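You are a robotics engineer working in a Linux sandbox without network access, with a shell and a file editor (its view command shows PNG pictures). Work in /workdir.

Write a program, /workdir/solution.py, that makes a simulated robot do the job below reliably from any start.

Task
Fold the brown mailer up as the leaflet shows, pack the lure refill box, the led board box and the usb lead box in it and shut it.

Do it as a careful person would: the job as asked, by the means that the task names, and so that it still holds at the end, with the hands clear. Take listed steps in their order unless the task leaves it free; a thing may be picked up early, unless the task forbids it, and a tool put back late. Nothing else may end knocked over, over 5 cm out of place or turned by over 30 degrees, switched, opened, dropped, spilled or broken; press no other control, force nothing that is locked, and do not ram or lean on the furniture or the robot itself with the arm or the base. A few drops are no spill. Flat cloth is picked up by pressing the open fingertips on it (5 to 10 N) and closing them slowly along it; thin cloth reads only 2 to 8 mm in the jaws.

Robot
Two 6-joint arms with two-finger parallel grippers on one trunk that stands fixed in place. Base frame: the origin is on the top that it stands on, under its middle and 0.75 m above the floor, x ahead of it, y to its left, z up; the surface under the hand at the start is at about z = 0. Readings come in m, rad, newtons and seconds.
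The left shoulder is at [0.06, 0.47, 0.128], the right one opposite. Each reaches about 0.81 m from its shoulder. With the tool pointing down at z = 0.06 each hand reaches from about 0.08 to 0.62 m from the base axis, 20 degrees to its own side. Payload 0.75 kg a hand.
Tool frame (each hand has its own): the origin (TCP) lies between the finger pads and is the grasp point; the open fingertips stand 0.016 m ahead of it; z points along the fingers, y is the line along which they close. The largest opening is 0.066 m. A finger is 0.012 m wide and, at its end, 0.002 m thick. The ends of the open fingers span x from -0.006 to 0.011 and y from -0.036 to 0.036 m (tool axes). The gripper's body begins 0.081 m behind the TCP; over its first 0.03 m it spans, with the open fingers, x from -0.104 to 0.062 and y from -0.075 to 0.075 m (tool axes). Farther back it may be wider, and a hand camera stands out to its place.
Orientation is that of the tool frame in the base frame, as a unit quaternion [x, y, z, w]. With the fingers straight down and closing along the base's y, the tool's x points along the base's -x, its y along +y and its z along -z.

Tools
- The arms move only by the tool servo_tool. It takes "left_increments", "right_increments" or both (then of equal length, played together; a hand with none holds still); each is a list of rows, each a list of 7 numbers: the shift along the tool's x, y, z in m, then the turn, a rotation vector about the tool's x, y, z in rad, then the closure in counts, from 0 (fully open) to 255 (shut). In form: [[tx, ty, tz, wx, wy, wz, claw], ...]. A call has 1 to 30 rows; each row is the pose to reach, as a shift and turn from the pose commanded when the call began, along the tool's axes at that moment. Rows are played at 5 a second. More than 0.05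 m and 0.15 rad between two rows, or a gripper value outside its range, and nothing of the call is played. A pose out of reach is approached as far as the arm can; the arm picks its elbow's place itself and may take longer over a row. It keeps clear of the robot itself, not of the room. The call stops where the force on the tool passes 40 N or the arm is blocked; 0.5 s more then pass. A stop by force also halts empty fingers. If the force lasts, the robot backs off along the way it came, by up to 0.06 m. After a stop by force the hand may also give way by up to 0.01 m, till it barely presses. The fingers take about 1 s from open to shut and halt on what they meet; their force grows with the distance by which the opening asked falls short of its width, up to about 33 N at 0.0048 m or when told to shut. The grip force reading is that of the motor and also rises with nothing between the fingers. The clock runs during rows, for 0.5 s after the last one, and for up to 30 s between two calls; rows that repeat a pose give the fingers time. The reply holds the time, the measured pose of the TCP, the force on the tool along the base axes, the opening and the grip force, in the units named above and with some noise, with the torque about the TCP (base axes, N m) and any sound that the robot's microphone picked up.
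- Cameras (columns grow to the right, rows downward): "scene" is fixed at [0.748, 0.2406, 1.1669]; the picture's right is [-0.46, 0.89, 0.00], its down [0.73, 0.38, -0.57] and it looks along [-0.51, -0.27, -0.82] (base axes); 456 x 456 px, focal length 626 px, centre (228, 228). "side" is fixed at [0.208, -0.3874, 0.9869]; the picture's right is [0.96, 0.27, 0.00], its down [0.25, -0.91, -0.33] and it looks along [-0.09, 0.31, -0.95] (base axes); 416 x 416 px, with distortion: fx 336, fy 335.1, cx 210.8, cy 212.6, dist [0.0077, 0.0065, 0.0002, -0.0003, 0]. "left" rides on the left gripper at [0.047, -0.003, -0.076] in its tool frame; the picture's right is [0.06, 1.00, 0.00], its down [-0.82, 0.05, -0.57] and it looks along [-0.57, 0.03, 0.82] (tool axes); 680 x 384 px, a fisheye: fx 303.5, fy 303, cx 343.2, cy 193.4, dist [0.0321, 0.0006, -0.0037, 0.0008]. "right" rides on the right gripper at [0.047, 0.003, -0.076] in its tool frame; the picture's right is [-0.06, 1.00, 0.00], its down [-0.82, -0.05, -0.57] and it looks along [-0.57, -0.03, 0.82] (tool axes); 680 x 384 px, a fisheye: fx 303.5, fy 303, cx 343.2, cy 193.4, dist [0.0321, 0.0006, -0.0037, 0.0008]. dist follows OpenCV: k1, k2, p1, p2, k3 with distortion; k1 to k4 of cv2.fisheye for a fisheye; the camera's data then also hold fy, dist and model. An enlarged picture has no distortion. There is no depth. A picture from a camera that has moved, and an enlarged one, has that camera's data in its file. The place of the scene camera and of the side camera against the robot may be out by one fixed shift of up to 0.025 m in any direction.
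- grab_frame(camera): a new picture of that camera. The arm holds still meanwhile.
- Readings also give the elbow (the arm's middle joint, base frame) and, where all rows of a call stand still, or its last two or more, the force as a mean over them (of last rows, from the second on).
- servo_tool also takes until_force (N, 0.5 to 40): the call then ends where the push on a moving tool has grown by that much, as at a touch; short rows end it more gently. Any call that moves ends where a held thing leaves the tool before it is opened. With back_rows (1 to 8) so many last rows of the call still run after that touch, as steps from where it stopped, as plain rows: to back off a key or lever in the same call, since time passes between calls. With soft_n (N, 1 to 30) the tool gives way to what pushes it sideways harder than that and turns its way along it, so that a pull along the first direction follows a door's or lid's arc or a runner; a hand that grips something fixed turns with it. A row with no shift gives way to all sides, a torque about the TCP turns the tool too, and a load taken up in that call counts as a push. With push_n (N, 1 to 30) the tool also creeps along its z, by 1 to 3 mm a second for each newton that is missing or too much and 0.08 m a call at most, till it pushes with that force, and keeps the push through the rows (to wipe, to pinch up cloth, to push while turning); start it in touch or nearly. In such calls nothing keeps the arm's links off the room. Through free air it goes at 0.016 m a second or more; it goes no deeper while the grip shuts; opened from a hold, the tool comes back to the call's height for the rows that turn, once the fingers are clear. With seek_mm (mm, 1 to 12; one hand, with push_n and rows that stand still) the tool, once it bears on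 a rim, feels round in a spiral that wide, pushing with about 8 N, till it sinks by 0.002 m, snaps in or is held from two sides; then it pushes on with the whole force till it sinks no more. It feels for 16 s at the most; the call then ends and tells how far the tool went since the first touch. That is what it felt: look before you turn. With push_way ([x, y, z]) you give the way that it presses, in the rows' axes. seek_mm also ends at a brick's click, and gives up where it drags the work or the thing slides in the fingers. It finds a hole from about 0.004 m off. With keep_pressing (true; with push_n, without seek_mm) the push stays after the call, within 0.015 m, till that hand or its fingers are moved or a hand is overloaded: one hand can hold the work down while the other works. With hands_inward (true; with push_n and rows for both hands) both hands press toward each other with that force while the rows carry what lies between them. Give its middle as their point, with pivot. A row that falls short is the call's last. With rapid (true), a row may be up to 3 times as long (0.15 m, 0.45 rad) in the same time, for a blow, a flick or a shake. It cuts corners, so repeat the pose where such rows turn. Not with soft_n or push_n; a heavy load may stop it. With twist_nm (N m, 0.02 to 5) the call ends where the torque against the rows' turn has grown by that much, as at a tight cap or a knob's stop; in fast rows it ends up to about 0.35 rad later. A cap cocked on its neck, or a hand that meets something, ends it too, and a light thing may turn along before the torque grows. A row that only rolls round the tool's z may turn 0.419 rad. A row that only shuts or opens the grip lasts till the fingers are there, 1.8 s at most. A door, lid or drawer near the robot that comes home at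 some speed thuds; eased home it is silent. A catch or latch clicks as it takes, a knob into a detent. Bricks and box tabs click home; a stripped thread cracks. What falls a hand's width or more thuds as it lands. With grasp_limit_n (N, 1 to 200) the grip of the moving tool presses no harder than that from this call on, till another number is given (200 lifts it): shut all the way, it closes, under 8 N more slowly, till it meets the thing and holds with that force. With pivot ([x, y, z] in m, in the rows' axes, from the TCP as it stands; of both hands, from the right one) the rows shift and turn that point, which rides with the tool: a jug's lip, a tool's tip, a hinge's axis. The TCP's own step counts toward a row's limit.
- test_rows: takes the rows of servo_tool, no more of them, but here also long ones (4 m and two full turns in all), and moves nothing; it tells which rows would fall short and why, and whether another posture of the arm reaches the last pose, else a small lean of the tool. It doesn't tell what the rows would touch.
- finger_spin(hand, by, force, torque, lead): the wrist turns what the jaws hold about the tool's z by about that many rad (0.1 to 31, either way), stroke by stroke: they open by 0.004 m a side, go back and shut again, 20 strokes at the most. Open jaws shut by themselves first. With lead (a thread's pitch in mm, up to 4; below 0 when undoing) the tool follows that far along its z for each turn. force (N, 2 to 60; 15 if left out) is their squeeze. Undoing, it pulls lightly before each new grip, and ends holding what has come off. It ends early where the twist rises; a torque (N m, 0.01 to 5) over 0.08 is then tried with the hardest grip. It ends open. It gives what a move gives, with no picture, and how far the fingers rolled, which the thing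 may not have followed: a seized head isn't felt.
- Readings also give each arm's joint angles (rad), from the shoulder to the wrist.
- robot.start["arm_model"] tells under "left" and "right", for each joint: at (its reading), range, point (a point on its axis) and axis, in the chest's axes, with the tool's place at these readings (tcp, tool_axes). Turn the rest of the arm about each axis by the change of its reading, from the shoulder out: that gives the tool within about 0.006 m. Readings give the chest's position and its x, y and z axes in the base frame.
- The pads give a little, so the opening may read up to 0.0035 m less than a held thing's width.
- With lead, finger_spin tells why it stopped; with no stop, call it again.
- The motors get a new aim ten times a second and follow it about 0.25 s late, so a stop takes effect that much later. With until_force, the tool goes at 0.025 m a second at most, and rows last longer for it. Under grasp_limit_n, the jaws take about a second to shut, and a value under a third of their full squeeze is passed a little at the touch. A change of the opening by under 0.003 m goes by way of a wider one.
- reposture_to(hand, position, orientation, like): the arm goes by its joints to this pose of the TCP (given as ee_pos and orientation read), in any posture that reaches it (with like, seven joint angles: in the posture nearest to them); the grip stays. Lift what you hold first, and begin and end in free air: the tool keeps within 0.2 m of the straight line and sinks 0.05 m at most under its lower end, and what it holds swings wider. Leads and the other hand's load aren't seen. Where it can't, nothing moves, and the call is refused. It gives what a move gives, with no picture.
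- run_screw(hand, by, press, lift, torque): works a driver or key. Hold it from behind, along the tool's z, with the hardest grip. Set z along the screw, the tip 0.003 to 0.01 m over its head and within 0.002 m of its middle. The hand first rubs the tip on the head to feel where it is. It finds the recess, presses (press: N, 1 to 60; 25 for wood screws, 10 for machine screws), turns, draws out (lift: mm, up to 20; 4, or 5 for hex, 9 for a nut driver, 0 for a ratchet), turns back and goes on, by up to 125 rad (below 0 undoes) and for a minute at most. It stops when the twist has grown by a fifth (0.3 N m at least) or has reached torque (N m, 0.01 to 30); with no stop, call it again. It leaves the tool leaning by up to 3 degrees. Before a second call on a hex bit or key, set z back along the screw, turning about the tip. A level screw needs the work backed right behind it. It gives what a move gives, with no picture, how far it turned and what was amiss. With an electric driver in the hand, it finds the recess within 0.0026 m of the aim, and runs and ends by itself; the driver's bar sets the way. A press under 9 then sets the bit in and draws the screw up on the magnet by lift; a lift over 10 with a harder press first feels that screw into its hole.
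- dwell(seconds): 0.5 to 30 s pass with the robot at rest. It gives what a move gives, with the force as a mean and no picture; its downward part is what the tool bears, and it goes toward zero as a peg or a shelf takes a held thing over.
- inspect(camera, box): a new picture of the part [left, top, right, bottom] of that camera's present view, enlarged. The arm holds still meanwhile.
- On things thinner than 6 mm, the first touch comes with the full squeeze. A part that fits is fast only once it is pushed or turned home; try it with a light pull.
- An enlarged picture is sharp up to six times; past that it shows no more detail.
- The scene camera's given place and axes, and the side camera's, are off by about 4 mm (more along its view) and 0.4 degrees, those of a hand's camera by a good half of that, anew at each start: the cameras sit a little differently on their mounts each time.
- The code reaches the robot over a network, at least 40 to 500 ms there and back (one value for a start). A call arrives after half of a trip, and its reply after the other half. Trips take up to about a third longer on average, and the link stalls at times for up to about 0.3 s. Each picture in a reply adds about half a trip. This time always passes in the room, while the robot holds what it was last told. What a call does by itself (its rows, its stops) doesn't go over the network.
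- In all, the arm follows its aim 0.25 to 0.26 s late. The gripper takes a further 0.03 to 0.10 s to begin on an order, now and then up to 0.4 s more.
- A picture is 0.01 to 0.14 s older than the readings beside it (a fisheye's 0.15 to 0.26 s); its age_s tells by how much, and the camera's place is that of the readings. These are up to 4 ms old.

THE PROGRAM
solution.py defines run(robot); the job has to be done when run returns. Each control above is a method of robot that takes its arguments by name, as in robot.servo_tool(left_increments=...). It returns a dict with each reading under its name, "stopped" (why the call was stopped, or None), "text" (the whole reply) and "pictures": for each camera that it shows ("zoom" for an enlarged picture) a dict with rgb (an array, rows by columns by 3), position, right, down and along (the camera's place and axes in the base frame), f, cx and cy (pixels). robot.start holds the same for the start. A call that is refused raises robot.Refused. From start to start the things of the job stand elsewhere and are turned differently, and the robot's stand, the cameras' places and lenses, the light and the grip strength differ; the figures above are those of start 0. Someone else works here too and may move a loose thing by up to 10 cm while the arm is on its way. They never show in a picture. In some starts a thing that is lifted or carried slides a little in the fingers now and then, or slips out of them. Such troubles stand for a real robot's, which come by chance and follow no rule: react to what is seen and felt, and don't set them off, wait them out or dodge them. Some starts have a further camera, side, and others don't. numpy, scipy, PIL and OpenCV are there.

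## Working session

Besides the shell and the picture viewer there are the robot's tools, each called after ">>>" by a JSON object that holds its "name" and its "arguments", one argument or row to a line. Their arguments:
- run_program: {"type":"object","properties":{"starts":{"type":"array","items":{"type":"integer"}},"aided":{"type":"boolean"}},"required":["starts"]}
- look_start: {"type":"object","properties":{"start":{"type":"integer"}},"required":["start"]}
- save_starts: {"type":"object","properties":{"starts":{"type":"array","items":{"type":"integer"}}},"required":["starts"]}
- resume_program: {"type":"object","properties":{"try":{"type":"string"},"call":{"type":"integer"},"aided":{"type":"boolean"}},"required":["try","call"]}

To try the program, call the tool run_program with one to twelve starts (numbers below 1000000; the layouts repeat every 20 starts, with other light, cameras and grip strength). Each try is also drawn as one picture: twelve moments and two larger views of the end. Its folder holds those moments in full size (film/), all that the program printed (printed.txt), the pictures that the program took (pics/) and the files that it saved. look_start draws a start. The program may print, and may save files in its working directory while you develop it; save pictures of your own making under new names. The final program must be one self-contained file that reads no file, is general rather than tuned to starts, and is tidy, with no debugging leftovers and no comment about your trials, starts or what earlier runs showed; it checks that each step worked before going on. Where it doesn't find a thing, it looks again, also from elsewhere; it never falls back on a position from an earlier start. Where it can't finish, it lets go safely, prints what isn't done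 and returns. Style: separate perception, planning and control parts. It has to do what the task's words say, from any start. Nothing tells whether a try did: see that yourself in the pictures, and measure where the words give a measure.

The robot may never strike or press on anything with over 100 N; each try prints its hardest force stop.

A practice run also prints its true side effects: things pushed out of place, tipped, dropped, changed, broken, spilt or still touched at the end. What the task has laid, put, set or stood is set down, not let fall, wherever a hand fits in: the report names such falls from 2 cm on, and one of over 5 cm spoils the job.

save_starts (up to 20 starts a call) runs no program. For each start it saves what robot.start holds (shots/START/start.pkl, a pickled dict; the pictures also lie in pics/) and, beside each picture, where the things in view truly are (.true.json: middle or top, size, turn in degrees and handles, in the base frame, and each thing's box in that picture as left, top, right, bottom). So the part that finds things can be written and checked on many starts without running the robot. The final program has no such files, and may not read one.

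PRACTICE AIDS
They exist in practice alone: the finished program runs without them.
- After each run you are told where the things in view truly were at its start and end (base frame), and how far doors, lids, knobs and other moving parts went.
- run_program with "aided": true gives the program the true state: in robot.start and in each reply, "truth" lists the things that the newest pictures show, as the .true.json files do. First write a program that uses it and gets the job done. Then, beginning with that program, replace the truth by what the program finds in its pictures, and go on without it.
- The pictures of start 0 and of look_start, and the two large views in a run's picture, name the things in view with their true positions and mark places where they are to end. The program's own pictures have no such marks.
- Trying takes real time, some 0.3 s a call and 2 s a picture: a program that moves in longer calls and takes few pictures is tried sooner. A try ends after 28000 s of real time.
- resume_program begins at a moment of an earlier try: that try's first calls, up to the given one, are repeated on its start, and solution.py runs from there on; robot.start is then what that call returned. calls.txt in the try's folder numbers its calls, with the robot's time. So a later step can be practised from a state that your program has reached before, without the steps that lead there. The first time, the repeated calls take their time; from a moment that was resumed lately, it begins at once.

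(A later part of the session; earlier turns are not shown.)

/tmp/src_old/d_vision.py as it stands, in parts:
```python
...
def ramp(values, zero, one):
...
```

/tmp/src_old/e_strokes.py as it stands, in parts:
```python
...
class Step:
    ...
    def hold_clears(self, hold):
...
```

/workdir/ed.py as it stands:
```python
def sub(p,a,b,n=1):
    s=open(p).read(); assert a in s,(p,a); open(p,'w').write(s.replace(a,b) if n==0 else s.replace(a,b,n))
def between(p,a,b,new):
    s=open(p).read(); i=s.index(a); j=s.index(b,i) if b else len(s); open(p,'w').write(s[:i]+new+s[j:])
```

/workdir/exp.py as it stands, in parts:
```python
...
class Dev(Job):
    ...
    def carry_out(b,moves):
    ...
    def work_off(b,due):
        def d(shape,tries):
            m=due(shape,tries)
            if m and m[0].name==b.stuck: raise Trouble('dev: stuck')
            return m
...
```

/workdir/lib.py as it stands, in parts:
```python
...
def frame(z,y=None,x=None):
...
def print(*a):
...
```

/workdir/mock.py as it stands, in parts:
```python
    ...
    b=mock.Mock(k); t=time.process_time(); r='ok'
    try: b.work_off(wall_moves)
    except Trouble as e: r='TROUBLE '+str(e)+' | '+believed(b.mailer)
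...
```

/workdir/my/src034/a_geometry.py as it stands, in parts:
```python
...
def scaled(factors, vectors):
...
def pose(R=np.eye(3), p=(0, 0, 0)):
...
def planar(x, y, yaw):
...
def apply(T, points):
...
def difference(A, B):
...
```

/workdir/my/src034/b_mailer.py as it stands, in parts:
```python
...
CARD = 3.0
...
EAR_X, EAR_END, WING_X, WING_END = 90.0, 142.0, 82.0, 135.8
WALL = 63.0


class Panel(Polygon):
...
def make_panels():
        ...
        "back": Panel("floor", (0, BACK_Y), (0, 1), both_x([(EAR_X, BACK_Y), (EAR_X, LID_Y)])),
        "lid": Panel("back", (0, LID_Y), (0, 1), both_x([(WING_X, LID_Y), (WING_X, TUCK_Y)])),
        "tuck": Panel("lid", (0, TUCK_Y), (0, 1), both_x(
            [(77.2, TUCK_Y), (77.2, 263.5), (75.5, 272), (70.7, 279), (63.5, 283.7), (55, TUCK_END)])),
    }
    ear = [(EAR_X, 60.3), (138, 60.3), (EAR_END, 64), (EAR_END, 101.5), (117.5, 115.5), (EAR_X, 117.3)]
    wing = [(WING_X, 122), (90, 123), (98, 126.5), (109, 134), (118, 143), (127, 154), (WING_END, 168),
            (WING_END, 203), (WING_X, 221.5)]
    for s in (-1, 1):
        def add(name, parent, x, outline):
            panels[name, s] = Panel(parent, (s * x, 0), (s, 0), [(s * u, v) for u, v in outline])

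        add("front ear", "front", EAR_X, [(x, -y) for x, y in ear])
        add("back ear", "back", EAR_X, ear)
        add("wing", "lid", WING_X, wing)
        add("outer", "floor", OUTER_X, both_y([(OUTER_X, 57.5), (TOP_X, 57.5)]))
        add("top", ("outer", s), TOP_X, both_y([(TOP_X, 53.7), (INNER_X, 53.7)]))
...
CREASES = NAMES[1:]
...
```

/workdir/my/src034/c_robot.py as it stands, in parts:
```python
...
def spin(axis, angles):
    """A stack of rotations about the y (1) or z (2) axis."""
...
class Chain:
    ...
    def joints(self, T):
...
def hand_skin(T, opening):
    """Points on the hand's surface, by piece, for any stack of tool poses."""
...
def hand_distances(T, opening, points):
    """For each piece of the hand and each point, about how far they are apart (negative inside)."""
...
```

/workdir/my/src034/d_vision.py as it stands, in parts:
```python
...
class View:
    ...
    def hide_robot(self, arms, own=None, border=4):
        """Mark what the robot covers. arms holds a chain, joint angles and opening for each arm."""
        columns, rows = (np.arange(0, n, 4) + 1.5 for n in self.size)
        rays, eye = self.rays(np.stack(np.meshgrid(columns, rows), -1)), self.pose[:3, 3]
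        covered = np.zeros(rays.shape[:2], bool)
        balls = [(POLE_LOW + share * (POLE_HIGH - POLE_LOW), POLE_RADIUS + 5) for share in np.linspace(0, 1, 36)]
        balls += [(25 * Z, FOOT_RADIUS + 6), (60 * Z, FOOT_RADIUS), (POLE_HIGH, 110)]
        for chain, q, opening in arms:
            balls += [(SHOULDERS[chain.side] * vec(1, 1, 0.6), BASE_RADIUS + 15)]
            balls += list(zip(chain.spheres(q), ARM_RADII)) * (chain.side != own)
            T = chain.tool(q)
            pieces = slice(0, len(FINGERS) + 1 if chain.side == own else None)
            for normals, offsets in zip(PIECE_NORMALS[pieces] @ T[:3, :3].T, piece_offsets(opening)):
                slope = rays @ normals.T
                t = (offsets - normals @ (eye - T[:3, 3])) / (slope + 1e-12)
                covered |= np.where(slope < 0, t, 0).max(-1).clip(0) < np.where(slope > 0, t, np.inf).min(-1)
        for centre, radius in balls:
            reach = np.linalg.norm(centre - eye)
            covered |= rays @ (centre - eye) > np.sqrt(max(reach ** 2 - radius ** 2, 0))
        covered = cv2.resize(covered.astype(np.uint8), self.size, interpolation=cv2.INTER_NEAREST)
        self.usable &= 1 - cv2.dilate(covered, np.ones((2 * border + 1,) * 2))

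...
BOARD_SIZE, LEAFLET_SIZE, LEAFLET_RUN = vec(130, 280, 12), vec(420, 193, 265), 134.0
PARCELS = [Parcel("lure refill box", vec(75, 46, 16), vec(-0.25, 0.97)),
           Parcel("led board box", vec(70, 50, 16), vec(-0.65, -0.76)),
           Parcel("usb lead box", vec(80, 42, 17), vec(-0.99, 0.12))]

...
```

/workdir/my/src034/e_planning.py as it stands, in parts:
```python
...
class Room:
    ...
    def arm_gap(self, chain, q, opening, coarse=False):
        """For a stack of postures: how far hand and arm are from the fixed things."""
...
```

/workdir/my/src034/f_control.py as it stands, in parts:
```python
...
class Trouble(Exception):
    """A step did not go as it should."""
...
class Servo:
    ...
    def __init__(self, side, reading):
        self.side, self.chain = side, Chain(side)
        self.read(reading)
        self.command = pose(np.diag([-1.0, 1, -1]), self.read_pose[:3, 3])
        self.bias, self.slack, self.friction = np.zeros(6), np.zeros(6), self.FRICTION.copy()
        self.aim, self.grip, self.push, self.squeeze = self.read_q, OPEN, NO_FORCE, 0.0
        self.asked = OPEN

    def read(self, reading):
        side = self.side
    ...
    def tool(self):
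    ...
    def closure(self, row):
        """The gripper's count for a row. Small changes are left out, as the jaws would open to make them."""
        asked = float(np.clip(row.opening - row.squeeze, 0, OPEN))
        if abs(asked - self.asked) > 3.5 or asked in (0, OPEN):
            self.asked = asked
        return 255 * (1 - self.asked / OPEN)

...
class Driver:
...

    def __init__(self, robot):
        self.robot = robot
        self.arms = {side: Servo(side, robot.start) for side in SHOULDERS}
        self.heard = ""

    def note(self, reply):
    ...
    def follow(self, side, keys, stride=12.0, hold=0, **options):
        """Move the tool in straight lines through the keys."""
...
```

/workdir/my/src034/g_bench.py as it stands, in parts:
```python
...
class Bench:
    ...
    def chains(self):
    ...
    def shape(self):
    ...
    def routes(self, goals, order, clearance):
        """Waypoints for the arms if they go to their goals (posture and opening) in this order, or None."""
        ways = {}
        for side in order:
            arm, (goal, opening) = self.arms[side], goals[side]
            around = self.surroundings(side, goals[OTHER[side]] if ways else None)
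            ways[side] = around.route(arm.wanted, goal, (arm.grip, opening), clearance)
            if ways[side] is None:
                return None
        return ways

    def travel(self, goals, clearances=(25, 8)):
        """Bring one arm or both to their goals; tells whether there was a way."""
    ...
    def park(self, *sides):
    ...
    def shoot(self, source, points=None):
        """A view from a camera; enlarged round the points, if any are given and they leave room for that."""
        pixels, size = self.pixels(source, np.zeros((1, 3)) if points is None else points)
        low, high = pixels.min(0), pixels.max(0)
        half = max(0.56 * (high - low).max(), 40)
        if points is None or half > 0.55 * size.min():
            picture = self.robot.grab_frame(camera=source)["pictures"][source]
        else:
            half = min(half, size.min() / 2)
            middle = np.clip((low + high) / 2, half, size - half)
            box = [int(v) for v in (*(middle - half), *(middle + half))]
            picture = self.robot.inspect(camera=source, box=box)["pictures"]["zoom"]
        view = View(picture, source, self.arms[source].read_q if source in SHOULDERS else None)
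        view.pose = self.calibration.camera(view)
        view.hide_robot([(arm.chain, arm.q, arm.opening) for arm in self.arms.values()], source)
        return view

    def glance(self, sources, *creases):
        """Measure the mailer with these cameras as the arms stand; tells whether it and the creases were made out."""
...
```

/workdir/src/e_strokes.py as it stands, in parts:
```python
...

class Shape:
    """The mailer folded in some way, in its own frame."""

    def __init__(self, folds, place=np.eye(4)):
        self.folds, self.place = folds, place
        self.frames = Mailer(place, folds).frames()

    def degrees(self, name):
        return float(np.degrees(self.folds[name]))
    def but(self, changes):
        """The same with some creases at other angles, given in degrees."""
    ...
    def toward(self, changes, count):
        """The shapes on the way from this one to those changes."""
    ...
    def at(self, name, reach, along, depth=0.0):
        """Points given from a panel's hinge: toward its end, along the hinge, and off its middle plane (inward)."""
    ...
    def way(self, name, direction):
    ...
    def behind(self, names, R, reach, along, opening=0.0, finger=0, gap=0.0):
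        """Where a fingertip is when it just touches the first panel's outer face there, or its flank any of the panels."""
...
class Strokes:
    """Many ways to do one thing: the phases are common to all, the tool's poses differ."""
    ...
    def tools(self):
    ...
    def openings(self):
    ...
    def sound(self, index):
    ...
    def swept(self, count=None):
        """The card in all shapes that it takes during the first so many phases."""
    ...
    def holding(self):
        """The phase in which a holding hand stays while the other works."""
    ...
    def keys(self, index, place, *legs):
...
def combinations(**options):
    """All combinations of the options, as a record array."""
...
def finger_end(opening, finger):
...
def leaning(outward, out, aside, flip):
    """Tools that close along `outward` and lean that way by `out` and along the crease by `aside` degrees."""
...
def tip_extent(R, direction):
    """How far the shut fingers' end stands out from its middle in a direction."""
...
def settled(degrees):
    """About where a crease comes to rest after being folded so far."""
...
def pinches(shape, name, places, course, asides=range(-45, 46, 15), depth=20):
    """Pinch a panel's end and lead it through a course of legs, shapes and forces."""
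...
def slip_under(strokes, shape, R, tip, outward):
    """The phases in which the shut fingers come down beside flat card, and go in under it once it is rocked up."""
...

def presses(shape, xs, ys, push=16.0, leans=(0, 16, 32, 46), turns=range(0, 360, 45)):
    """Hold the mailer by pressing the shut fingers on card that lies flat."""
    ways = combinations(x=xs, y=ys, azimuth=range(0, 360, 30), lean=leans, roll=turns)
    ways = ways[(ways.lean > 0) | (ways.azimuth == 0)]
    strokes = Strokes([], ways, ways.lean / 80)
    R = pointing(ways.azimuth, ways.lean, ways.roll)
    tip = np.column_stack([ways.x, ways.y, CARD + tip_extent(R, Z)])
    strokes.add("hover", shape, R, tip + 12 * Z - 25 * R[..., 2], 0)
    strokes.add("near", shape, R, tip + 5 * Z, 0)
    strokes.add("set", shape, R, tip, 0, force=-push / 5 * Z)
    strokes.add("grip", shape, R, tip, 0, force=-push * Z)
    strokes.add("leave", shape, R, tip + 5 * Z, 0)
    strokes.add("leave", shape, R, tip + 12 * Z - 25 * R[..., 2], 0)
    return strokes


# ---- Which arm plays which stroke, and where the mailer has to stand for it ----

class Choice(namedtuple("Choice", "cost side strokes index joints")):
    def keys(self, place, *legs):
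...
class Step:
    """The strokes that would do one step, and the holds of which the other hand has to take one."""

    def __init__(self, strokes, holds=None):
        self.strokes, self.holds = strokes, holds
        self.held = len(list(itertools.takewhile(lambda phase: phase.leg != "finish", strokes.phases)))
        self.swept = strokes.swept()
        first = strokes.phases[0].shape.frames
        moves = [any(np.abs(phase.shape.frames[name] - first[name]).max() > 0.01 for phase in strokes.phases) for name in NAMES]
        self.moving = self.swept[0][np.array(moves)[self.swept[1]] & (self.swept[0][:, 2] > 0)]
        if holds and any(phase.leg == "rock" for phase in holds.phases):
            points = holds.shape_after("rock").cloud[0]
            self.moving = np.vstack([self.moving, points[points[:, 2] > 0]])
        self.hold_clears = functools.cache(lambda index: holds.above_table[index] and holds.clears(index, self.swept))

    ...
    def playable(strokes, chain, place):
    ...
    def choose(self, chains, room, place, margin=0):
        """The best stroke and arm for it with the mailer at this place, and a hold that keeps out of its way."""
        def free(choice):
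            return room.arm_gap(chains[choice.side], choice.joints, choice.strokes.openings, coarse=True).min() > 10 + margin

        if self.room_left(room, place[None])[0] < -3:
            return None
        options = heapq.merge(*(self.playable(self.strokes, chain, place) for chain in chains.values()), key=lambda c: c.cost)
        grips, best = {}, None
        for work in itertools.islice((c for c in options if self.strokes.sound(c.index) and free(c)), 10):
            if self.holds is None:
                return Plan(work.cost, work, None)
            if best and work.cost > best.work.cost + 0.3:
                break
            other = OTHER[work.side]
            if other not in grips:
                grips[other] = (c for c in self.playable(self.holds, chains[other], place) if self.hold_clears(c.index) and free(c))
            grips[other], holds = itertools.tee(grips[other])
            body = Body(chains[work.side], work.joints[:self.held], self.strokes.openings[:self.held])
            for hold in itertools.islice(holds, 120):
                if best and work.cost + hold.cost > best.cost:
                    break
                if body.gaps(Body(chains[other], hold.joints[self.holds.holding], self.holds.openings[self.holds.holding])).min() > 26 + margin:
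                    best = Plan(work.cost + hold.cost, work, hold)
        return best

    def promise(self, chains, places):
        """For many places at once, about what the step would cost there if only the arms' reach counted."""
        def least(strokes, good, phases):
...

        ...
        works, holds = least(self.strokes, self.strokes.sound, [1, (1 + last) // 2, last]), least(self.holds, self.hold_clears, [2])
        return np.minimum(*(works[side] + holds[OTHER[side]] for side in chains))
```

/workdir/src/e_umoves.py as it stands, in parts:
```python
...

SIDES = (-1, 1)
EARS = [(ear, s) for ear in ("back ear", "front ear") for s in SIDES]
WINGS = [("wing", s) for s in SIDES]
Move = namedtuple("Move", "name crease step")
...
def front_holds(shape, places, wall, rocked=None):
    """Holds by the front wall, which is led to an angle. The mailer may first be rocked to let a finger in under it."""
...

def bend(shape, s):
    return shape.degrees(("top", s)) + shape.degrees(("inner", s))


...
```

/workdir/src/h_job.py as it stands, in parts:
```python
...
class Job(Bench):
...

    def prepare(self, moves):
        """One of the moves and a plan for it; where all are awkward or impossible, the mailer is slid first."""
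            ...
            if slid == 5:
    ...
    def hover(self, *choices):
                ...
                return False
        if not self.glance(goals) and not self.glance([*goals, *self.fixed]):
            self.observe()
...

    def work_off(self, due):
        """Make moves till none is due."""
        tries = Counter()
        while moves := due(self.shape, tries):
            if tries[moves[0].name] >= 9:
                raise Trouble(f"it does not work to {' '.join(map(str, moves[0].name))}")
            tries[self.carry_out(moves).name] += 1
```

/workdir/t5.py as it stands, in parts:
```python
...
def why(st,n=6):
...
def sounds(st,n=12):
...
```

```bash
cd /workdir; cat > /tmp/p1.py <<'EOF'
from ed import *
# ---- strokes
sub('src/e_strokes.py','''# ---- Which arm plays which stroke''','''def backstops(shape):
    """Keep the mailer from sliding back by standing both open fingertips against its back wall."""
    ways = combinations(x=(-30, 0, 30), lean=(44, 50, 56), flip=(-1, 1))
    strokes = Strokes(["back"], ways, np.abs(ways.x) / 100)
    R = leaning(X, 0, -ways.lean, ways.flip)
    tips = shape.at("back", 45, ways.x, -CARD / 2) + scaled(tip_extent(R, Y), Y)
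    for leg, gap, back in (("hover", 10, 30), ("near", 6, 0), ("grip", -1.5, 0), ("leave", 10, 30)):
        strokes.add(leg, shape, R, tips + gap * Y - back * R[..., 2], OPEN)
    return strokes


def clasps(shape, s, angle):
    """Fold a wing onto the lid: one finger pushes it round, the other goes behind the lid, and the jaws close on both."""
    wing, reach, along = ("wing", s), 40, -s * (LID_Y + 50)
    start, rest = shape.degrees(wing), settled(angle) + 4
    ways = combinations(aside=(0, 15, 30, 45), swing=(0, 14, 28), flip=(-1, 1))
    strokes = Strokes([wing, "lid"], ways, np.abs(ways.aside - 20) / 80 + ways.swing / 60, wait=10)

    def add(leg, folded, gap=0.0, back=0.0):
        now, out = shape.but({wing: folded}), np.interp(folded, (0, 120, 160), (112, 96, 88))
        R = shape.way("lid", leaning(s * X, out + ways.swing * ramp(folded, 90, 0), -s * ways.aside, ways.flip))
        tip = now.behind([wing], R, reach, along, gap=gap) if folded < 125 else now.at(wing, reach, along, -CARD / 2)
        height = reach * np.sin(rad(folded)) + CARD
        opening = ramp(folded, 25, 60) * (height + 12 * ramp(folded, 125, 95) + gap)
        strokes.add(leg, now, R, tip - back * R[..., 2], opening, -ways.flip, squeeze=1.5 * (folded > 125), touching=not gap)

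    add("hover", start, 9, 40)
    add("near", start, 9)
    for folded in (15, 30, 45, 60, 80, 100, 120, 140):
        if folded > start + 5:
            add("fold", folded)
    add("fold", angle)
    for folded in (140, 120):
        add("back", folded)
    add("back", rest, 8)
    add("leave", rest, 10, 40)
    return strokes


def lid_angle(shape):
    """How far the lid has come down from upright, in degrees."""
    return shape.degrees("back") + shape.degrees("lid") - 90


def closes(shape, extra):
    """Bring the lid down by its tuck flap, with one fingertip leading the flap in behind the front wall.

    The other fingertip then takes over on the lid and presses it home.
    """
    ways = combinations(along=(-30, 0, 30), aside=(-30, -15, 0, 15, 30), flip=(-1, 1))
    strokes = Strokes(["tuck", "lid", "front"], ways, np.abs(ways.aside) / 50 + np.abs(ways.along) / 100, wait=20)
    first, bent = lid_angle(shape), shape.degrees("tuck")

    def add(leg, name, lid, tuck, lean, push=0.0, gap=0.0):
        now = shape.but({"lid": lid + 90 - shape.degrees("back"), "tuck": tuck})
        R, normal = leaning(-Y, lean, ways.aside, ways.flip), now.way(name, Z)
        reach, finger = (36, ways.flip) if name == "tuck" else (62, -ways.flip)
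        tip = now.at(name, reach, ways.along, -CARD / 2) - scaled(6 * np.abs(normal @ R)[:, 0], normal)
        strokes.add(leg, now, R, tip + gap * Z, 60, finger, push * normal)

    if first < TUCKED:
        add("hover", "tuck", first, bent, 0, gap=45)
        add("near", "tuck", first, bent, 0, gap=9)
        for lid, tuck, lean in ((first + 10, bent + 20, 0), (25, 90, 0), (38, 106 + extra, 5), (50, 116 + extra, 12),
                                (60, 119 + extra, 20), (67, 115 + extra, 24)):
            add("fold", "tuck", max(lid, min(first + 8, 52)), max(tuck, bent + 20), lean, 4)
        add("fold", "lid", 68, 104, 10, 2)
    else:
        add("hover", "lid", first, bent, -8, gap=35)
        add("near", "lid", first, bent, -8, gap=6)
    for lid, lean, push in ((76, 0, 4), (84, -8, 6), (91, -8, 9 + extra / 2)):
        if lid > first:
            add("fold", "lid", lid, 92, lean, push)
    add("open", "lid", 90, 90, -8, gap=4)
    add("leave", "lid", 90, 90, -8, gap=50)
    return strokes


def gripping(parcel, ways, foot):
    """The orientations and fingertips' place for holding a small box by its long sides."""
    return spin(2, rad(ways.turn)) @ leaning(X, 0, ways.aside, 1 + 0 * ways.aside), foot + 5 * Z


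def picks(parcel, aside):
    """Lift a small box; laid out in that box's frame."""
    ways = combinations(aside=[aside], turn=(0, 180))
    strokes = Strokes([], ways, 0.0 * ways.turn, grip=(15, 15))
    R, tips = gripping(parcel, ways, 0 * Z)
    for leg, height in (("hover", 85), ("near", 24), ("set", 0)):
        strokes.add(leg, None, R, tips + height * Z, OPEN)
    for leg, height in (("grip", 0), ("leave", 85)):
        strokes.add(leg, None, R, tips + height * Z, parcel.size[0], squeeze=OPEN)
    return strokes


def stows(shape, parcel, level, asides):
    """Set a small box down on the middle of the mailer's floor, or on those that lie there up to a level."""
    ways = combinations(aside=asides, turn=[0])
    strokes = Strokes([], ways, 0.0 * ways.turn)
    R, tips = gripping(parcel, ways, vec(0, 4, level))
    above, width = WALL + 28 - level, parcel.size[0]
    for leg, height in (("hover", above), ("near", 10), ("set", -1.5)):
        strokes.add(leg, shape, R, tips + height * Z, width, squeeze=OPEN)
    for leg, height in (("open", 0), ("leave", above)):
        strokes.add(leg, shape, R, tips + height * Z, OPEN)
    return strokes


# ---- Which arm plays which stroke''')
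sub('src/e_strokes.py','''def gripping(parcel, ways, foot):''','''def gripping(ways, foot):''')
sub('src/e_strokes.py','gripping(parcel, ways,','gripping(ways,',0)
sub('src/e_strokes.py','''    def __init__(self, strokes, holds=None):
        self.strokes, self.holds = strokes, holds
''','''    def __init__(self, strokes, holds=None, sides=tuple(SHOULDERS)):
        self.strokes, self.holds, self.sides = strokes, holds, sides
''')
sub('src/e_strokes.py','''heapq.merge(*(self.playable(self.strokes, chain, place) for chain in chains.values()), key''','''heapq.merge(*(self.playable(self.strokes, chains[side], place) for side in self.sides), key''')
sub('src/e_strokes.py','''        return np.minimum(*(works[side] + holds[OTHER[side]] for side in chains))
''','''        return np.min([works[side] + holds[OTHER[side]] for side in self.sides], 0)


class Stowing(Step):
    """A step for the arm that has to fetch a box first, for which it needs room beside the mailer."""

    def __init__(self, strokes, side, source):
        super().__init__(strokes, sides=[side])
        self.source = source

    def room_left(self, room, places):
        spots = (np.linalg.inv(places) @ self.source)[:, :2, 3]
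        needed = np.where(self.swept[0][::5, 2] > WALL + 10, 150, 75)
        return (cdist(spots, self.swept[0][::5, :2]) - needed).min(1)


def choose_pick(strokes, chains, room, place):
    """The most comfortable way to lift the box at this place, or None. The fingers alone may come near the board."""
    options = heapq.merge(*(Step.playable(strokes, chain, place) for chain in chains.values()), key=lambda choice: choice.cost)
    for choice in options:
        chain = chains[choice.side]
        if room.arm_gap(chain, chain.joints(pose(p=35 * Z) @ place @ strokes.tools[choice.index]), OPEN).min() > 0:
            return choice
    return None
''')
sub('src/e_strokes.py','''class Shape:''','''TUCKED = 66


class Shape:''')
sub('src/d_vision.py','vec(75, 46, 16)','vec(46, 75, 16)'); sub('src/d_vision.py','vec(70, 50, 16)','vec(50, 70, 16)'); sub('src/d_vision.py','vec(80, 42, 17)','vec(42, 80, 17)')
# ---- moves
between('src/e_umoves.py','def bend(shape, s):',None,'''def folding_wing(shape, tries, s):
    return Step(clasps(shape, s, min(160 + 5 * tries, 170)), front_holds(shape, (-60, -46, 46, 60), 90))


def folding_tuck(shape, tries):
    """The flap is folded only so far that it springs back against the front wall, which keeps the lid shut."""
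    angle = 90 + 10 * tries
    course = [("fold", led, NO_FORCE) for led in shape.toward({"tuck": angle}, 7)[1:]]
    course += [("back", led, NO_FORCE) for led in shape.but({"tuck": angle}).toward({"tuck": settled(angle)}, 4)[1:]]
    return Step(pinches(shape, "tuck", (-40, 0, 40), course, range(-60, 61, 15)), front_holds(shape, (-60, -46, 46, 60), 90))


def closing(shape, tries):
    return Step(closes(shape, min(5 * tries, 10)), backstops(shape) if lid_angle(shape) < TUCKED else None)


def packing_lean(shape):
    """How far a hand has to lean to reach into the mailer past its lid."""
    strokes = stows(shape, PARCELS[1], CARD, range(8, 33, 3))
    return next((strokes.ways.aside[i] + 3 for i in range(len(strokes.ways)) if strokes.sound(i)), 30)


def bend(shape, s):
    return shape.degrees(("top", s)) + shape.degrees(("inner", s))


def is_rolled(shape, s):
    return shape.degrees(("outer", s)) > 80 and bend(shape, s) > 165


class Agenda:
    """Tells which moves are due for a shape. A crease that has been tried is let off with a little less each time."""

    def __init__(self):
        self.tries = Counter()

    def short(self, shape, crease, name, degrees, leeway=1.5):
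        return shape.degrees(crease) < degrees - leeway * self.tries[name, crease]

    def move(self, name, crease, step, *more):
        return Move((name, crease), crease, lambda shape: step(shape, self.tries[name, crease], *more))

    def walls(self, shape):
        """The moves of which one is due for the four walls to stand; none when they do."""
        short, move = functools.partial(self.short, shape), self.move
        if all(shape.degrees(ear) < 45 for ear in EARS):
            if short("front", "lift", 58):
                return [move("lift", "front", lifting_front)]
            if short("front", "overfold", 84, 8):
                return [move("overfold", "front", overfolding_front)]
            if short("back", "lift", 28):
                return [move("lift", "back", lifting_lid, s) for s in SIDES]
            if short("back", "overfold", 84, 6):
                return [move("overfold", "back", overfolding_back, s) for s in SIDES]
        open_sides = [s for s in SIDES if not is_rolled(shape, s)]
        loose = [ear for ear in EARS if ear[1] in open_sides and short(ear, "fold", 62)]
        if loose:
            return [move("fold", ear, folding_ear, ear) for ear in loose if ear[0] == "back ear" or ("back ear", ear[1]) not in loose]
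        return [move("roll", ("inner", s), rolling, s) for s in open_sides]

    def lid(self, shape):
        """The moves of which one is due for the lid to be shut with wings and flap inside; none when it is."""
        if lid_angle(shape) >= 86:
            return []
        if lid_angle(shape) < 35:
            loose = [wing for wing in WINGS if self.short(shape, wing, "fold", 88)]
            if loose:
                return [self.move("fold", wing, folding_wing, wing[1]) for wing in loose]
            if self.short(shape, "tuck", "fold", 30):
                return [self.move("fold", "tuck", folding_tuck)]
        return [self.move("close", "lid", closing)]
''')
between('src/h_job.py','    def work_off(self, due):',None,'''    def work_off(self, due):
        """Make moves till none is due."""
        while moves := due(self.shape):
            if self.agenda.tries[moves[0].name] >= 9:
                raise Trouble(f"it does not work to {' '.join(map(str, moves[0].name))}")
            self.agenda.tries[self.carry_out(moves).name] += 1
''')
sub('src/h_job.py','''    def prepare(self, moves):''','''    def __init__(self, robot):
        super().__init__(robot)
        self.agenda = Agenda()

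    def prepare(self, moves):''')
sub('exp.py','''        def d(shape,tries):
            m=due(shape,tries)''','''        def d(shape):
            m=due(shape)''')
sub('mock.py','b.work_off(wall_moves)','b.work_off(b.agenda.walls)')
EOF
python3 /tmp/p1.py; ls my/cal; ls runs | tail -8
cat > t6.py <<'EOF'
from t5 import *
F=dict.fromkeys(CREASES,0.0)
S=Shape(F).but({'front':90,'back':88,'lid':2,**{e:90 for e in EARS},**{(n,s):90 for n in('outer','top','inner') for s in SIDES}})
print('lean',packing_lean(S),packing_lean(S.but({'lid':12})))
for s in (1,):
    st=folding_wing(S,0,s); sounds(st.strokes); why(st.strokes); print([round(float(o)) for o in st.strokes.openings]); print(sum(st.hold_clears(i) for i in range(len(st.holds.ways))),len(st.holds.ways))
S2=S.but({w:92 for w in WINGS})
st=folding_tuck(S2,0); sounds(st.strokes); why(st.strokes); print(sum(st.hold_clears(i) for i in range(len(st.holds.ways))))
st=closing(S2.but({'tuck':45}),0); sounds(st.strokes); why(st.strokes); sounds(st.holds); why(st.holds); print(sum(st.hold_clears(i) for i in range(len(st.holds.ways))))
i=int(np.argmin(st.strokes.costs))
for T,p in zip(st.strokes.tools[i],st.strokes.phases): print(p.leg,round(lid_angle(p.shape)),round(p.shape.degrees('tuck')),apply(T,finger_end(60,vec(-1,1)))[:,1:].ravel().round(0))
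st=closing(S2.but({'tuck':92,'lid':82}),0); sounds(st.strokes); why(st.strokes)
EOF
timeout 300 python3 t6.py
```

```text
-381_864_1509.pkl
576_692_596.pkl
031_start4
031_start8
032_start4
032_start8
033_start4
033_start8
034_start4
034_start8
lean 17 30
  sound 12 of 24 ('aside', 'swing', 'flip') [(15.0, 0.0, 1.0), (15.0, 0.0, -1.0), (30.0, 0.0, -1.0), (0.0, 0.0, -1.0), (15.0, 14.0, -1.0), (15.0, 14.0, 1.0), (30.0, 14.0, -1.0), (0.0, 14.0, -1.0), (15.0, 28.0, -1.0), (15.0, 28.0, 1.0), (30.0, 28.0, -1.0), (0.0, 28.0, -1.0)]
  why [('10fold c tuck', 6), ('10fold f tuck', 6), ('0hover table', 3), ('1near table', 3), ('2fold table', 3), ('3fold table', 3)]
[0, 0, 0, 5, 25, 50, 54, 52, 40, 29, 17, 29, 40, 63, 65]
20 72
  sound 42 of 54 ('along', 'aside', 'flip') [(40.0, 0.0, -1.0), (40.0, 0.0, 1.0), (-40.0, 0.0, -1.0), (-40.0, 0.0, 1.0), (0.0, 0.0, -1.0), (0.0, 0.0, 1.0), (-40.0, -15.0, -1.0), (-40.0, -15.0, 1.0), (40.0, -15.0, -1.0), (40.0, -15.0, 1.0), (-40.0, 15.0, 1.0), (-40.0, 15.0, -1.0)]
  why [('1near P tuck', 4), ('2grip P tuck', 4), ('3fold P tuck', 4), ('4fold P tuck', 4), ('5fold P tuck', 4), ('6fold P tuck', 4)]
0
  sound 28 of 30 ('along', 'aside', 'flip') [(0.0, 0.0, 1.0), (0.0, 0.0, -1.0), (0.0, -15.0, 1.0), (0.0, -15.0, -1.0), (-30.0, 0.0, -1.0), (-30.0, 0.0, 1.0), (30.0, 0.0, 1.0), (30.0, 0.0, -1.0), (0.0, 15.0, -1.0), (0.0, 15.0, 1.0), (30.0, -15.0, 1.0), (30.0, -15.0, -1.0)]
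  why [('5fold c tuck', 2), ('6fold c lid', 2), ('7fold c lid', 2)]
  sound 18 of 18 ('x', 'lean', 'flip') [(0.0, 44.0, 1.0), (0.0, 44.0, -1.0), (0.0, 50.0, 1.0), (0.0, 50.0, -1.0), (0.0, 56.0, 1.0), (0.0, 56.0, -1.0), (-30.0, 44.0, 1.0), (-30.0, 44.0, -1.0), (-30.0, 50.0, 1.0), (-30.0, 50.0, -1.0), (30.0, 44.0, 1.0), (30.0, 44.0, -1.0)]
  why []
18
hover 0 45 [ 34. 246.  94. 246.]
near 0 45 [ 34. 210.  94. 210.]
fold 10 65 [  5. 183.  65. 183.]
fold 25 90 [-21. 150.  39. 150.]
fold 38 106 [-31. 123.  29. 128.]
fold 50 116 [-35. 100.  23. 113.]
fold 60 119 [-38.  83.  18. 104.]
fold 67 115 [-42.  71.  12.  96.]
fold 68 104 [-57.  79.   2.  89.]
fold 76 92 [-61.  81.  -1.  81.]
fold 84 92 [-62.  81.  -3.  72.]
fold 91 92 [-63.  73.  -3.  65.]
open 90 90 [-63.  78.  -3.  70.]
leave 90 90 [-63. 124.  -3. 116.]
  sound 30 of 30 ('along', 'aside', 'flip') [(0.0, 0.0, 1.0), (0.0, 0.0, -1.0), (0.0, -15.0, 1.0), (0.0, -15.0, -1.0), (-30.0, 0.0, -1.0), (-30.0, 0.0, 1.0), (30.0, 0.0, 1.0), (30.0, 0.0, -1.0), (0.0, 15.0, -1.0), (0.0, 15.0, 1.0), (30.0, -15.0, 1.0), (30.0, -15.0, -1.0)]
  why []
```

```bash
cd /workdir; cat > /tmp/p2.py <<'EOF'
from ed import *
between('src/e_strokes.py','def pinches(','def slip_under(','''def pinches(shape, name, places, course, asides=range(-45, 46, 15), depth=20):
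    """Pinch a panel's end and lead it through a course of legs, shapes and forces. A side wall is pinched once it is double."""
    panel, double = PANELS[name], name[0] == "outer"
    layers = [(part, name[1]) for part in ("outer", "top", "inner", "front ear", "back ear")] if double else [name]
    inside = (INNER_X - TOP_X) * double
    reach, wide = panel.length - depth, 26 + inside
    ways = combinations(along=places, aside=asides, flip=(-1, 1))
    strokes = Strokes(layers, ways, np.abs(ways.aside) / 60)
    held = leaning(panel.outward, 90, ways.aside, ways.flip)
    R, spot = shape.way(name, held), shape.at(name, reach, ways.along, inside / 2)
    strokes.add("hover", shape, R, spot - scaled(depth - 2 + 26 / np.cos(rad(ways.aside)), R[..., 2]), wide, touching=False)
    strokes.add("near", shape, R, spot, wide)
    for leg, led, force in [("grip", shape, NO_FORCE), *course]:
        R, spot = led.way(name, held), led.at(name, reach, ways.along, inside / 2)
        strokes.add(leg, led, R, spot, CARD + inside, force=force, squeeze=9)
    strokes.add("open", led, R, spot, wide + 10)
    strokes.add("leave", led, R, spot - 45 * R[..., 2], wide + 10)
    return strokes


''')
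EOF
python3 /tmp/p2.py
cat > t6.py <<'EOF'
from t5 import *
F=dict.fromkeys(CREASES,0.0)
S=Shape(F).but({'front':90,'back':88,'lid':2,**{e:90 for e in EARS},**{(n,s):90 for n in('outer','top','inner') for s in SIDES}})
S2=S.but({w:92 for w in WINGS})
def hh(st):
    out=[]
    H=[i for i in range(len(st.holds.ways)) if st.hold_clears(i)]; W=[i for i in range(len(st.strokes.ways)) if st.strokes.sound(i)]
    for h in H:
        T=st.holds.tools[h,st.holds.holding[0]]; o=st.holds.openings[st.holds.holding[0]]; sk=hand_skin(T,o).reshape(-1,3)
        n=0
        for w in W:
            g=min(min(hand_distances(U,op,sk).min(),hand_distances(T,o,hand_skin(U,op).reshape(-1,3)).min()) for U,op in zip(st.strokes.tools[w],st.strokes.openings))
            n+=g>32
        out.append((tuple(float(v) for v in st.holds.ways[h]),int(n)))
    print(len(W),[o for o in out if o[1]])
st=folding_tuck(S2,0)
hh(Step(st.strokes,pinches(S2,'front',(-40,-20,0,20,40),[],range(-60,61,12))))
hh(Step(st.strokes,pinches(S2,('outer',1),(10,22,34),[],range(-60,61,12))))
st=folding_wing(S,0,1)
hh(st)
hh(Step(st.strokes,pinches(S,('outer',-1),(10,22,34),[],range(-60,61,12))))
EOF
timeout 300 python3 t6.py
```

```text
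42 []
42 [((10.0, 36.0, 1.0), 5)]
12 [((60.0, -24.0, 1.0), 12), ((46.0, -12.0, -1.0), 3), ((46.0, -12.0, 1.0), 12), ((60.0, -12.0, -1.0), 9), ((60.0, -12.0, 1.0), 12), ((46.0, 0.0, -1.0), 12), ((46.0, 0.0, 1.0), 12), ((60.0, 0.0, -1.0), 12), ((60.0, 0.0, 1.0), 12), ((46.0, 12.0, -1.0), 12), ((46.0, 12.0, 1.0), 12), ((60.0, 12.0, -1.0), 12), ((60.0, 12.0, 1.0), 12), ((46.0, 24.0, -1.0), 12), ((46.0, 24.0, 1.0), 12)]
12 [((22.0, -48.0, -1.0), 12), ((34.0, -48.0, -1.0), 12), ((10.0, -36.0, -1.0), 12), ((10.0, -36.0, 1.0), 12), ((22.0, -36.0, -1.0), 12), ((34.0, -36.0, -1.0), 12), ((10.0, -24.0, -1.0), 12), ((22.0, -24.0, -1.0), 12)]
```

```bash
cd /workdir; cat > /tmp/p3.py <<'EOF'
from ed import *
sub('src/e_strokes.py','''turns=range(0, 360, 45)):
    """Hold the mailer by pressing the shut fingers on card that lies flat."""''','''turns=range(0, 360, 45), level=CARD):
    """Hold the mailer by pressing the shut fingers on card that lies flat, or on top of a side wall."""''')
sub('src/e_strokes.py','''    strokes = Strokes([], ways, ways.lean / 80)''','''    strokes = Strokes([(part, s) for part in ("outer", "top", "inner") for s in SIDES] * (level > CARD), ways, ways.lean / 80)''')
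sub('src/e_strokes.py','ways.y, CARD + tip_extent','ways.y, level + tip_extent')
sub('src/e_umoves.py','SIDES = (-1, 1)\n','')
sub('src/b_mailer.py','WALL = 63.0\n','WALL = 63.0\nSIDES = (-1, 1)\n')
sub('src/b_mailer.py','    for s in (-1, 1):','    for s in SIDES:')
EOF
python3 /tmp/p3.py
cat > t6.py <<'EOF'
from t5 import *
F=dict.fromkeys(CREASES,0.0)
S=Shape(F).but({'front':90,'back':88,'lid':2,**{e:90 for e in EARS},**{(n,s):90 for n in('outer','top','inner') for s in SIDES}})
S2=S.but({w:92 for w in WINGS})
def hh(st,n=30):
    out=[]
    H=[i for i in range(len(st.holds.ways)) if st.hold_clears(i)]; W=[i for i in range(len(st.strokes.ways)) if st.strokes.sound(i)]
    for h in H[::1+len(H)//40]:
        T=st.holds.tools[h,st.holds.holding[0]]; o=st.holds.openings[st.holds.holding[0]]; sk=hand_skin(T,o).reshape(-1,3)
        n=0
        for w in W:
            g=min(min(hand_distances(U,op,sk).min(),hand_distances(T,o,hand_skin(U,op).reshape(-1,3)).min()) for U,op in zip(st.strokes.tools[w],st.strokes.openings))
            n+=g>32
        out.append((tuple(int(v) for v in st.holds.ways[h]),int(n)))
    print(len(W),len(H),[o for o in out if o[1]])
st=folding_tuck(S2,0)
hh(Step(st.strokes,pinches(S2,('outer',1),(-10,0,10,20),[],range(0,61,10),15)))
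hh(Step(st.strokes,presses(S2,[88],(0,20),12,(36,48,60),level=66.2)))
EOF
timeout 300 python3 t6.py
```

```text
42 1 [((10, 40, 1), 5)]
42 173 [((88, 0, 0, 36, 315), 15), ((88, 0, 0, 48, 180), 19), ((88, 0, 0, 60, 45), 26), ((88, 0, 0, 60, 270), 25), ((88, 0, 30, 48, 270), 20), ((88, 0, 30, 60, 180), 28), ((88, 0, 60, 60, 180), 19), ((88, 0, 240, 60, 180), 2), ((88, 0, 270, 48, 135), 5), ((88, 0, 270, 60, 0), 4), ((88, 0, 270, 60, 225), 2), ((88, 0, 300, 36, 90), 10), ((88, 0, 300, 48, 0), 9), ((88, 0, 300, 48, 225), 5), ((88, 0, 300, 60, 90), 11), ((88, 0, 300, 60, 315), 9), ((88, 0, 330, 36, 225), 9), ((88, 0, 330, 48, 90), 18), ((88, 0, 330, 48, 315), 13), ((88, 0, 330, 60, 180), 16), ((88, 20, 0, 48, 45), 24), ((88, 20, 0, 48, 270), 21), ((88, 20, 0, 60, 135), 26), ((88, 20, 30, 48, 0), 30), ((88, 20, 30, 48, 270), 25), ((88, 20, 30, 60, 180), 28), ((88, 20, 270, 60, 45), 6), ((88, 20, 270, 60, 270), 2), ((88, 20, 300, 48, 135), 12), ((88, 20, 300, 60, 0), 10), ((88, 20, 300, 60, 225), 7), ((88, 20, 330, 36, 225), 9), ((88, 20, 330, 48, 135), 15), ((88, 20, 330, 60, 0), 19), ((88, 20, 330, 60, 225), 15)]
```

```bash
cd /workdir; cat > /tmp/p4.py <<'EOF'
from ed import *
between('src/e_strokes.py','def pinches(','def slip_under(','''def pinches(shape, name, places, course, asides=range(-45, 46, 15)):
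    """Pinch a panel's end and lead it through a course of legs, shapes and forces."""
    panel, depth, wide = PANELS[name], 20, 26.0
    ways = combinations(along=places, aside=asides, flip=(-1, 1))
    strokes = Strokes([name], ways, np.abs(ways.aside) / 60)
    held, reach = leaning(panel.outward, 90, ways.aside, ways.flip), panel.length - depth
    R, spot = shape.way(name, held), shape.at(name, reach, ways.along)
    strokes.add("hover", shape, R, spot - scaled(depth - 2 + 26 / np.cos(rad(ways.aside)), R[..., 2]), wide, touching=False)
    strokes.add("near", shape, R, spot, wide)
    for leg, led, force in [("grip", shape, NO_FORCE), *course]:
        R, spot = led.way(name, held), led.at(name, reach, ways.along)
        strokes.add(leg, led, R, spot, CARD, force=force, squeeze=9)
    strokes.add("open", led, R, spot, wide + 10)
    strokes.add("leave", led, R, spot - 45 * R[..., 2], wide + 10)
    return strokes


''')
sub('src/e_umoves.py','''    return Step(pinches(shape, "tuck", (-40, 0, 40), course, range(-60, 61, 15)), front_holds(shape, (-60, -46, 46, 60), 90))''',
'''    holds = presses(shape, (-89, 89), (0, 18), 14, (36, 48, 60), level=WALL + CARD)
    return Step(pinches(shape, "tuck", (-40, 0, 40), course, range(-60, 61, 15)), holds)''')
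# control: load latch
sub('src/f_control.py','''        self.asked = OPEN

''','''        self.asked, self.loaded = OPEN, False

''')
sub('src/f_control.py','''        asked = float(np.clip(row.opening - row.squeeze, 0, OPEN))''','''        asked = 0 if self.loaded else float(np.clip(row.opening - row.squeeze, 0, OPEN))''')
sub('src/d_vision.py','''arms holds a chain, joint angles and opening for each arm."""''','''arms holds a chain, joint angles, opening and whether it is loaded for each arm."""''')
sub('src/d_vision.py','''        for chain, q, opening in arms:
''','''        for chain, q, opening, loaded in arms:
''')
sub('src/d_vision.py','''            T = chain.tool(q)
            pieces''','''            T = chain.tool(q)
            balls += [(apply(T, TIP * Z), 48)] * loaded
            pieces''')
sub('src/g_bench.py','[(arm.chain, arm.q, arm.opening) for arm','[(arm.chain, arm.q, arm.opening, arm.loaded) for arm')
sub('src/g_bench.py','(arm.grip, opening), clearance)','(arm.grip, opening), clearance + 22 * arm.loaded)')
sub('src/h_job.py','''        if not self.glance(goals) and not self.glance([*goals, *self.fixed]):''','''        eyes = [OTHER[side] if self.arms[side].loaded else side for side in goals]
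        if not self.glance(eyes) and not self.glance([*eyes, *self.fixed]):''')
open('src/h_job.py','a').write('''
    # ---- Packing ----

    def holds(self, side, parcel):
        return abs(self.arms[side].opening + 1.5 - parcel.size[0]) < 8

    def fetch(self, parcel, pick):
        """Look at the box once more from above and lift it; tells whether it is in the hand."""
        arm, planned = self.arms[pick.side], self.parcels[parcel.name]
        self.park(OTHER[pick.side])
        if not self.travel({pick.side: (pick.joints[0], OPEN)}):
            return False
        place = self.spot(parcel, [self.shoot(pick.side)], planned, 30)
        if place is None or np.abs(difference(planned, place)) @ vec(1, 1, 2, 0, 0, 60) > 45:
            return False
        self.driver.follow(pick.side, pick.keys(place, "hover", "near"), hold=1)
        if self.driver.follow(pick.side, pick.keys(place, "set"), 8, hold=1):
            self.driver.follow(pick.side, pick.keys(place, "grip"), hold=3, grasp_limit_n=pick.strokes.grip[0])
            arm.loaded = self.holds(pick.side, parcel)
        leave = pick.keys(place, "leave")[0]
        self.driver.follow(pick.side, [leave] if arm.loaded else [*pick.keys(place, "set"), Key(leave.tool, OPEN)])
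        return self.still_holds(pick.side, parcel)

    def still_holds(self, side, parcel):
        """A box that has slipped out is to be looked for under the hand."""
        arm = self.arms[side]
        if arm.loaded and (arm.lost or not self.holds(side, parcel)):
            arm.loaded, self.parcels[parcel.name] = False, planar(*arm.tool[:2, 3], 0)
        return arm.loaded

    def pack(self, parcel, level):
        """Put a box into the mailer, on top of those that fill it up to a level."""
        for _ in range(6):
            place = self.locate(parcel)
            if self.is_inside(place):
                return
            aside = packing_lean(self.shape)
            pick = choose_pick(picks(parcel, aside), self.chains, self.room, place)
            if pick is None:
                raise Trouble(f"the {parcel.name} is out of reach")
            move = Move(("pack", parcel.name), None, lambda shape: Stowing(stows(shape, parcel, level, [aside]), pick.side, place))
            put = self.prepare([move])[1].work
            if self.fetch(parcel, pick) and self.stow(parcel, move, put):
                return
        raise Trouble(f"the {parcel.name} cannot be packed")
''')
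EOF
python3 /tmp/p4.py; grep -rh "TEXT" runs/03*/out.txt | cut -c1-260 | sort | uniq | head -20
```

```text
   TEXT 106 ['stopped in row 2 (right hand): the force on the tool passed its limit at 41 N (the readings are from after the stop); the commanded pose is now the measured one']
   TEXT 119 ['stopped in row 4 (right hand): the force on the tool passed its limit at 40 N (the readings are from after the stop); the commanded pose is now the measured one']
   TEXT 120 ['stopped in row 5 (right hand): the force on the tool passed its limit at 40 N (the readings are from after the stop); the commanded pose is now the measured one']
   TEXT 126 ['stopped in row 5 (right hand): the force on the tool passed its limit at 40 N (the readings are from after the stop); the commanded pose is now the measured one']
   TEXT 127 ['stopped in row 11 (right hand): the held thing left the tool; the commanded pose is now the measured one']
   TEXT 133 ['stopped in row 5 (right hand): the force on the tool passed its limit at 40 N (the readings are from after the stop); the commanded pose is now the measured one']
   TEXT 140 ['stopped in row 5 (right hand): the force on the tool passed its limit at 40 N (the readings are from after the stop); the commanded pose is now the measured one']
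   TEXT 199 ['stopped in row 12 (left hand): the force on the tool passed its limit at 40 N (the readings are from after the stop); the commanded pose is now the measured one']
   TEXT 251 ["left hand out of reach, approached as far as the arm can: row 8 (row 8: the arm can't take that pose from this posture; short by 0.033 m and 0.0 rad)"]
   TEXT 30 ['stopped in row 4 (right hand): the force on the tool passed its limit at 40 N (the readings are from after the stop); the commanded pose is now the measured one']
   TEXT 373 ['stopped in row 10 (left hand): the held thing left the tool; the commanded pose is now the measured one']
   TEXT 38 ['left hand out of reach, approached as far as the arm can: row 12 (row 12: the arm would meet the other arm; short by 0.01 m and 0.157 rad)']
   TEXT 392 ['stopped in row 12 (left hand): the force on the tool passed its limit at 48 N (the readings are from after the stop); the commanded pose is now the measured one']
   TEXT 406 ['stopped in row 12 (left hand): the force on the tool passed its limit at 51 N (the readings are from after the stop); the commanded pose is now the measured one']
   TEXT 420 ['stopped in row 11 (left hand): the force on the tool passed its limit at 46 N (the readings are from after the stop); the commanded pose is now the measured one']
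   TEXT 434 ['stopped in row 11 (left hand): the force on the tool passed its limit at 43 N (the readings are from after the stop); the commanded pose is now the measured one']
   TEXT 448 ['stopped in row 11 (left hand): the force on the tool passed its limit at 45 N (the readings are from after the stop); the commanded pose is now the measured one']
   TEXT 462 ['stopped in row 12 (left hand): the force on the tool passed its limit at 45 N (the readings are from after the stop); the commanded pose is now the measured one']
   TEXT 476 ['stopped in row 11 (left hand): the force on the tool passed its limit at 45 N (the readings are from after the stop); the commanded pose is now the measured one']
   TEXT 490 ['stopped in row 12 (left hand): the force on the tool passed its limit at 45 N (the readings are from after the stop); the commanded pose is now the measured one']
```

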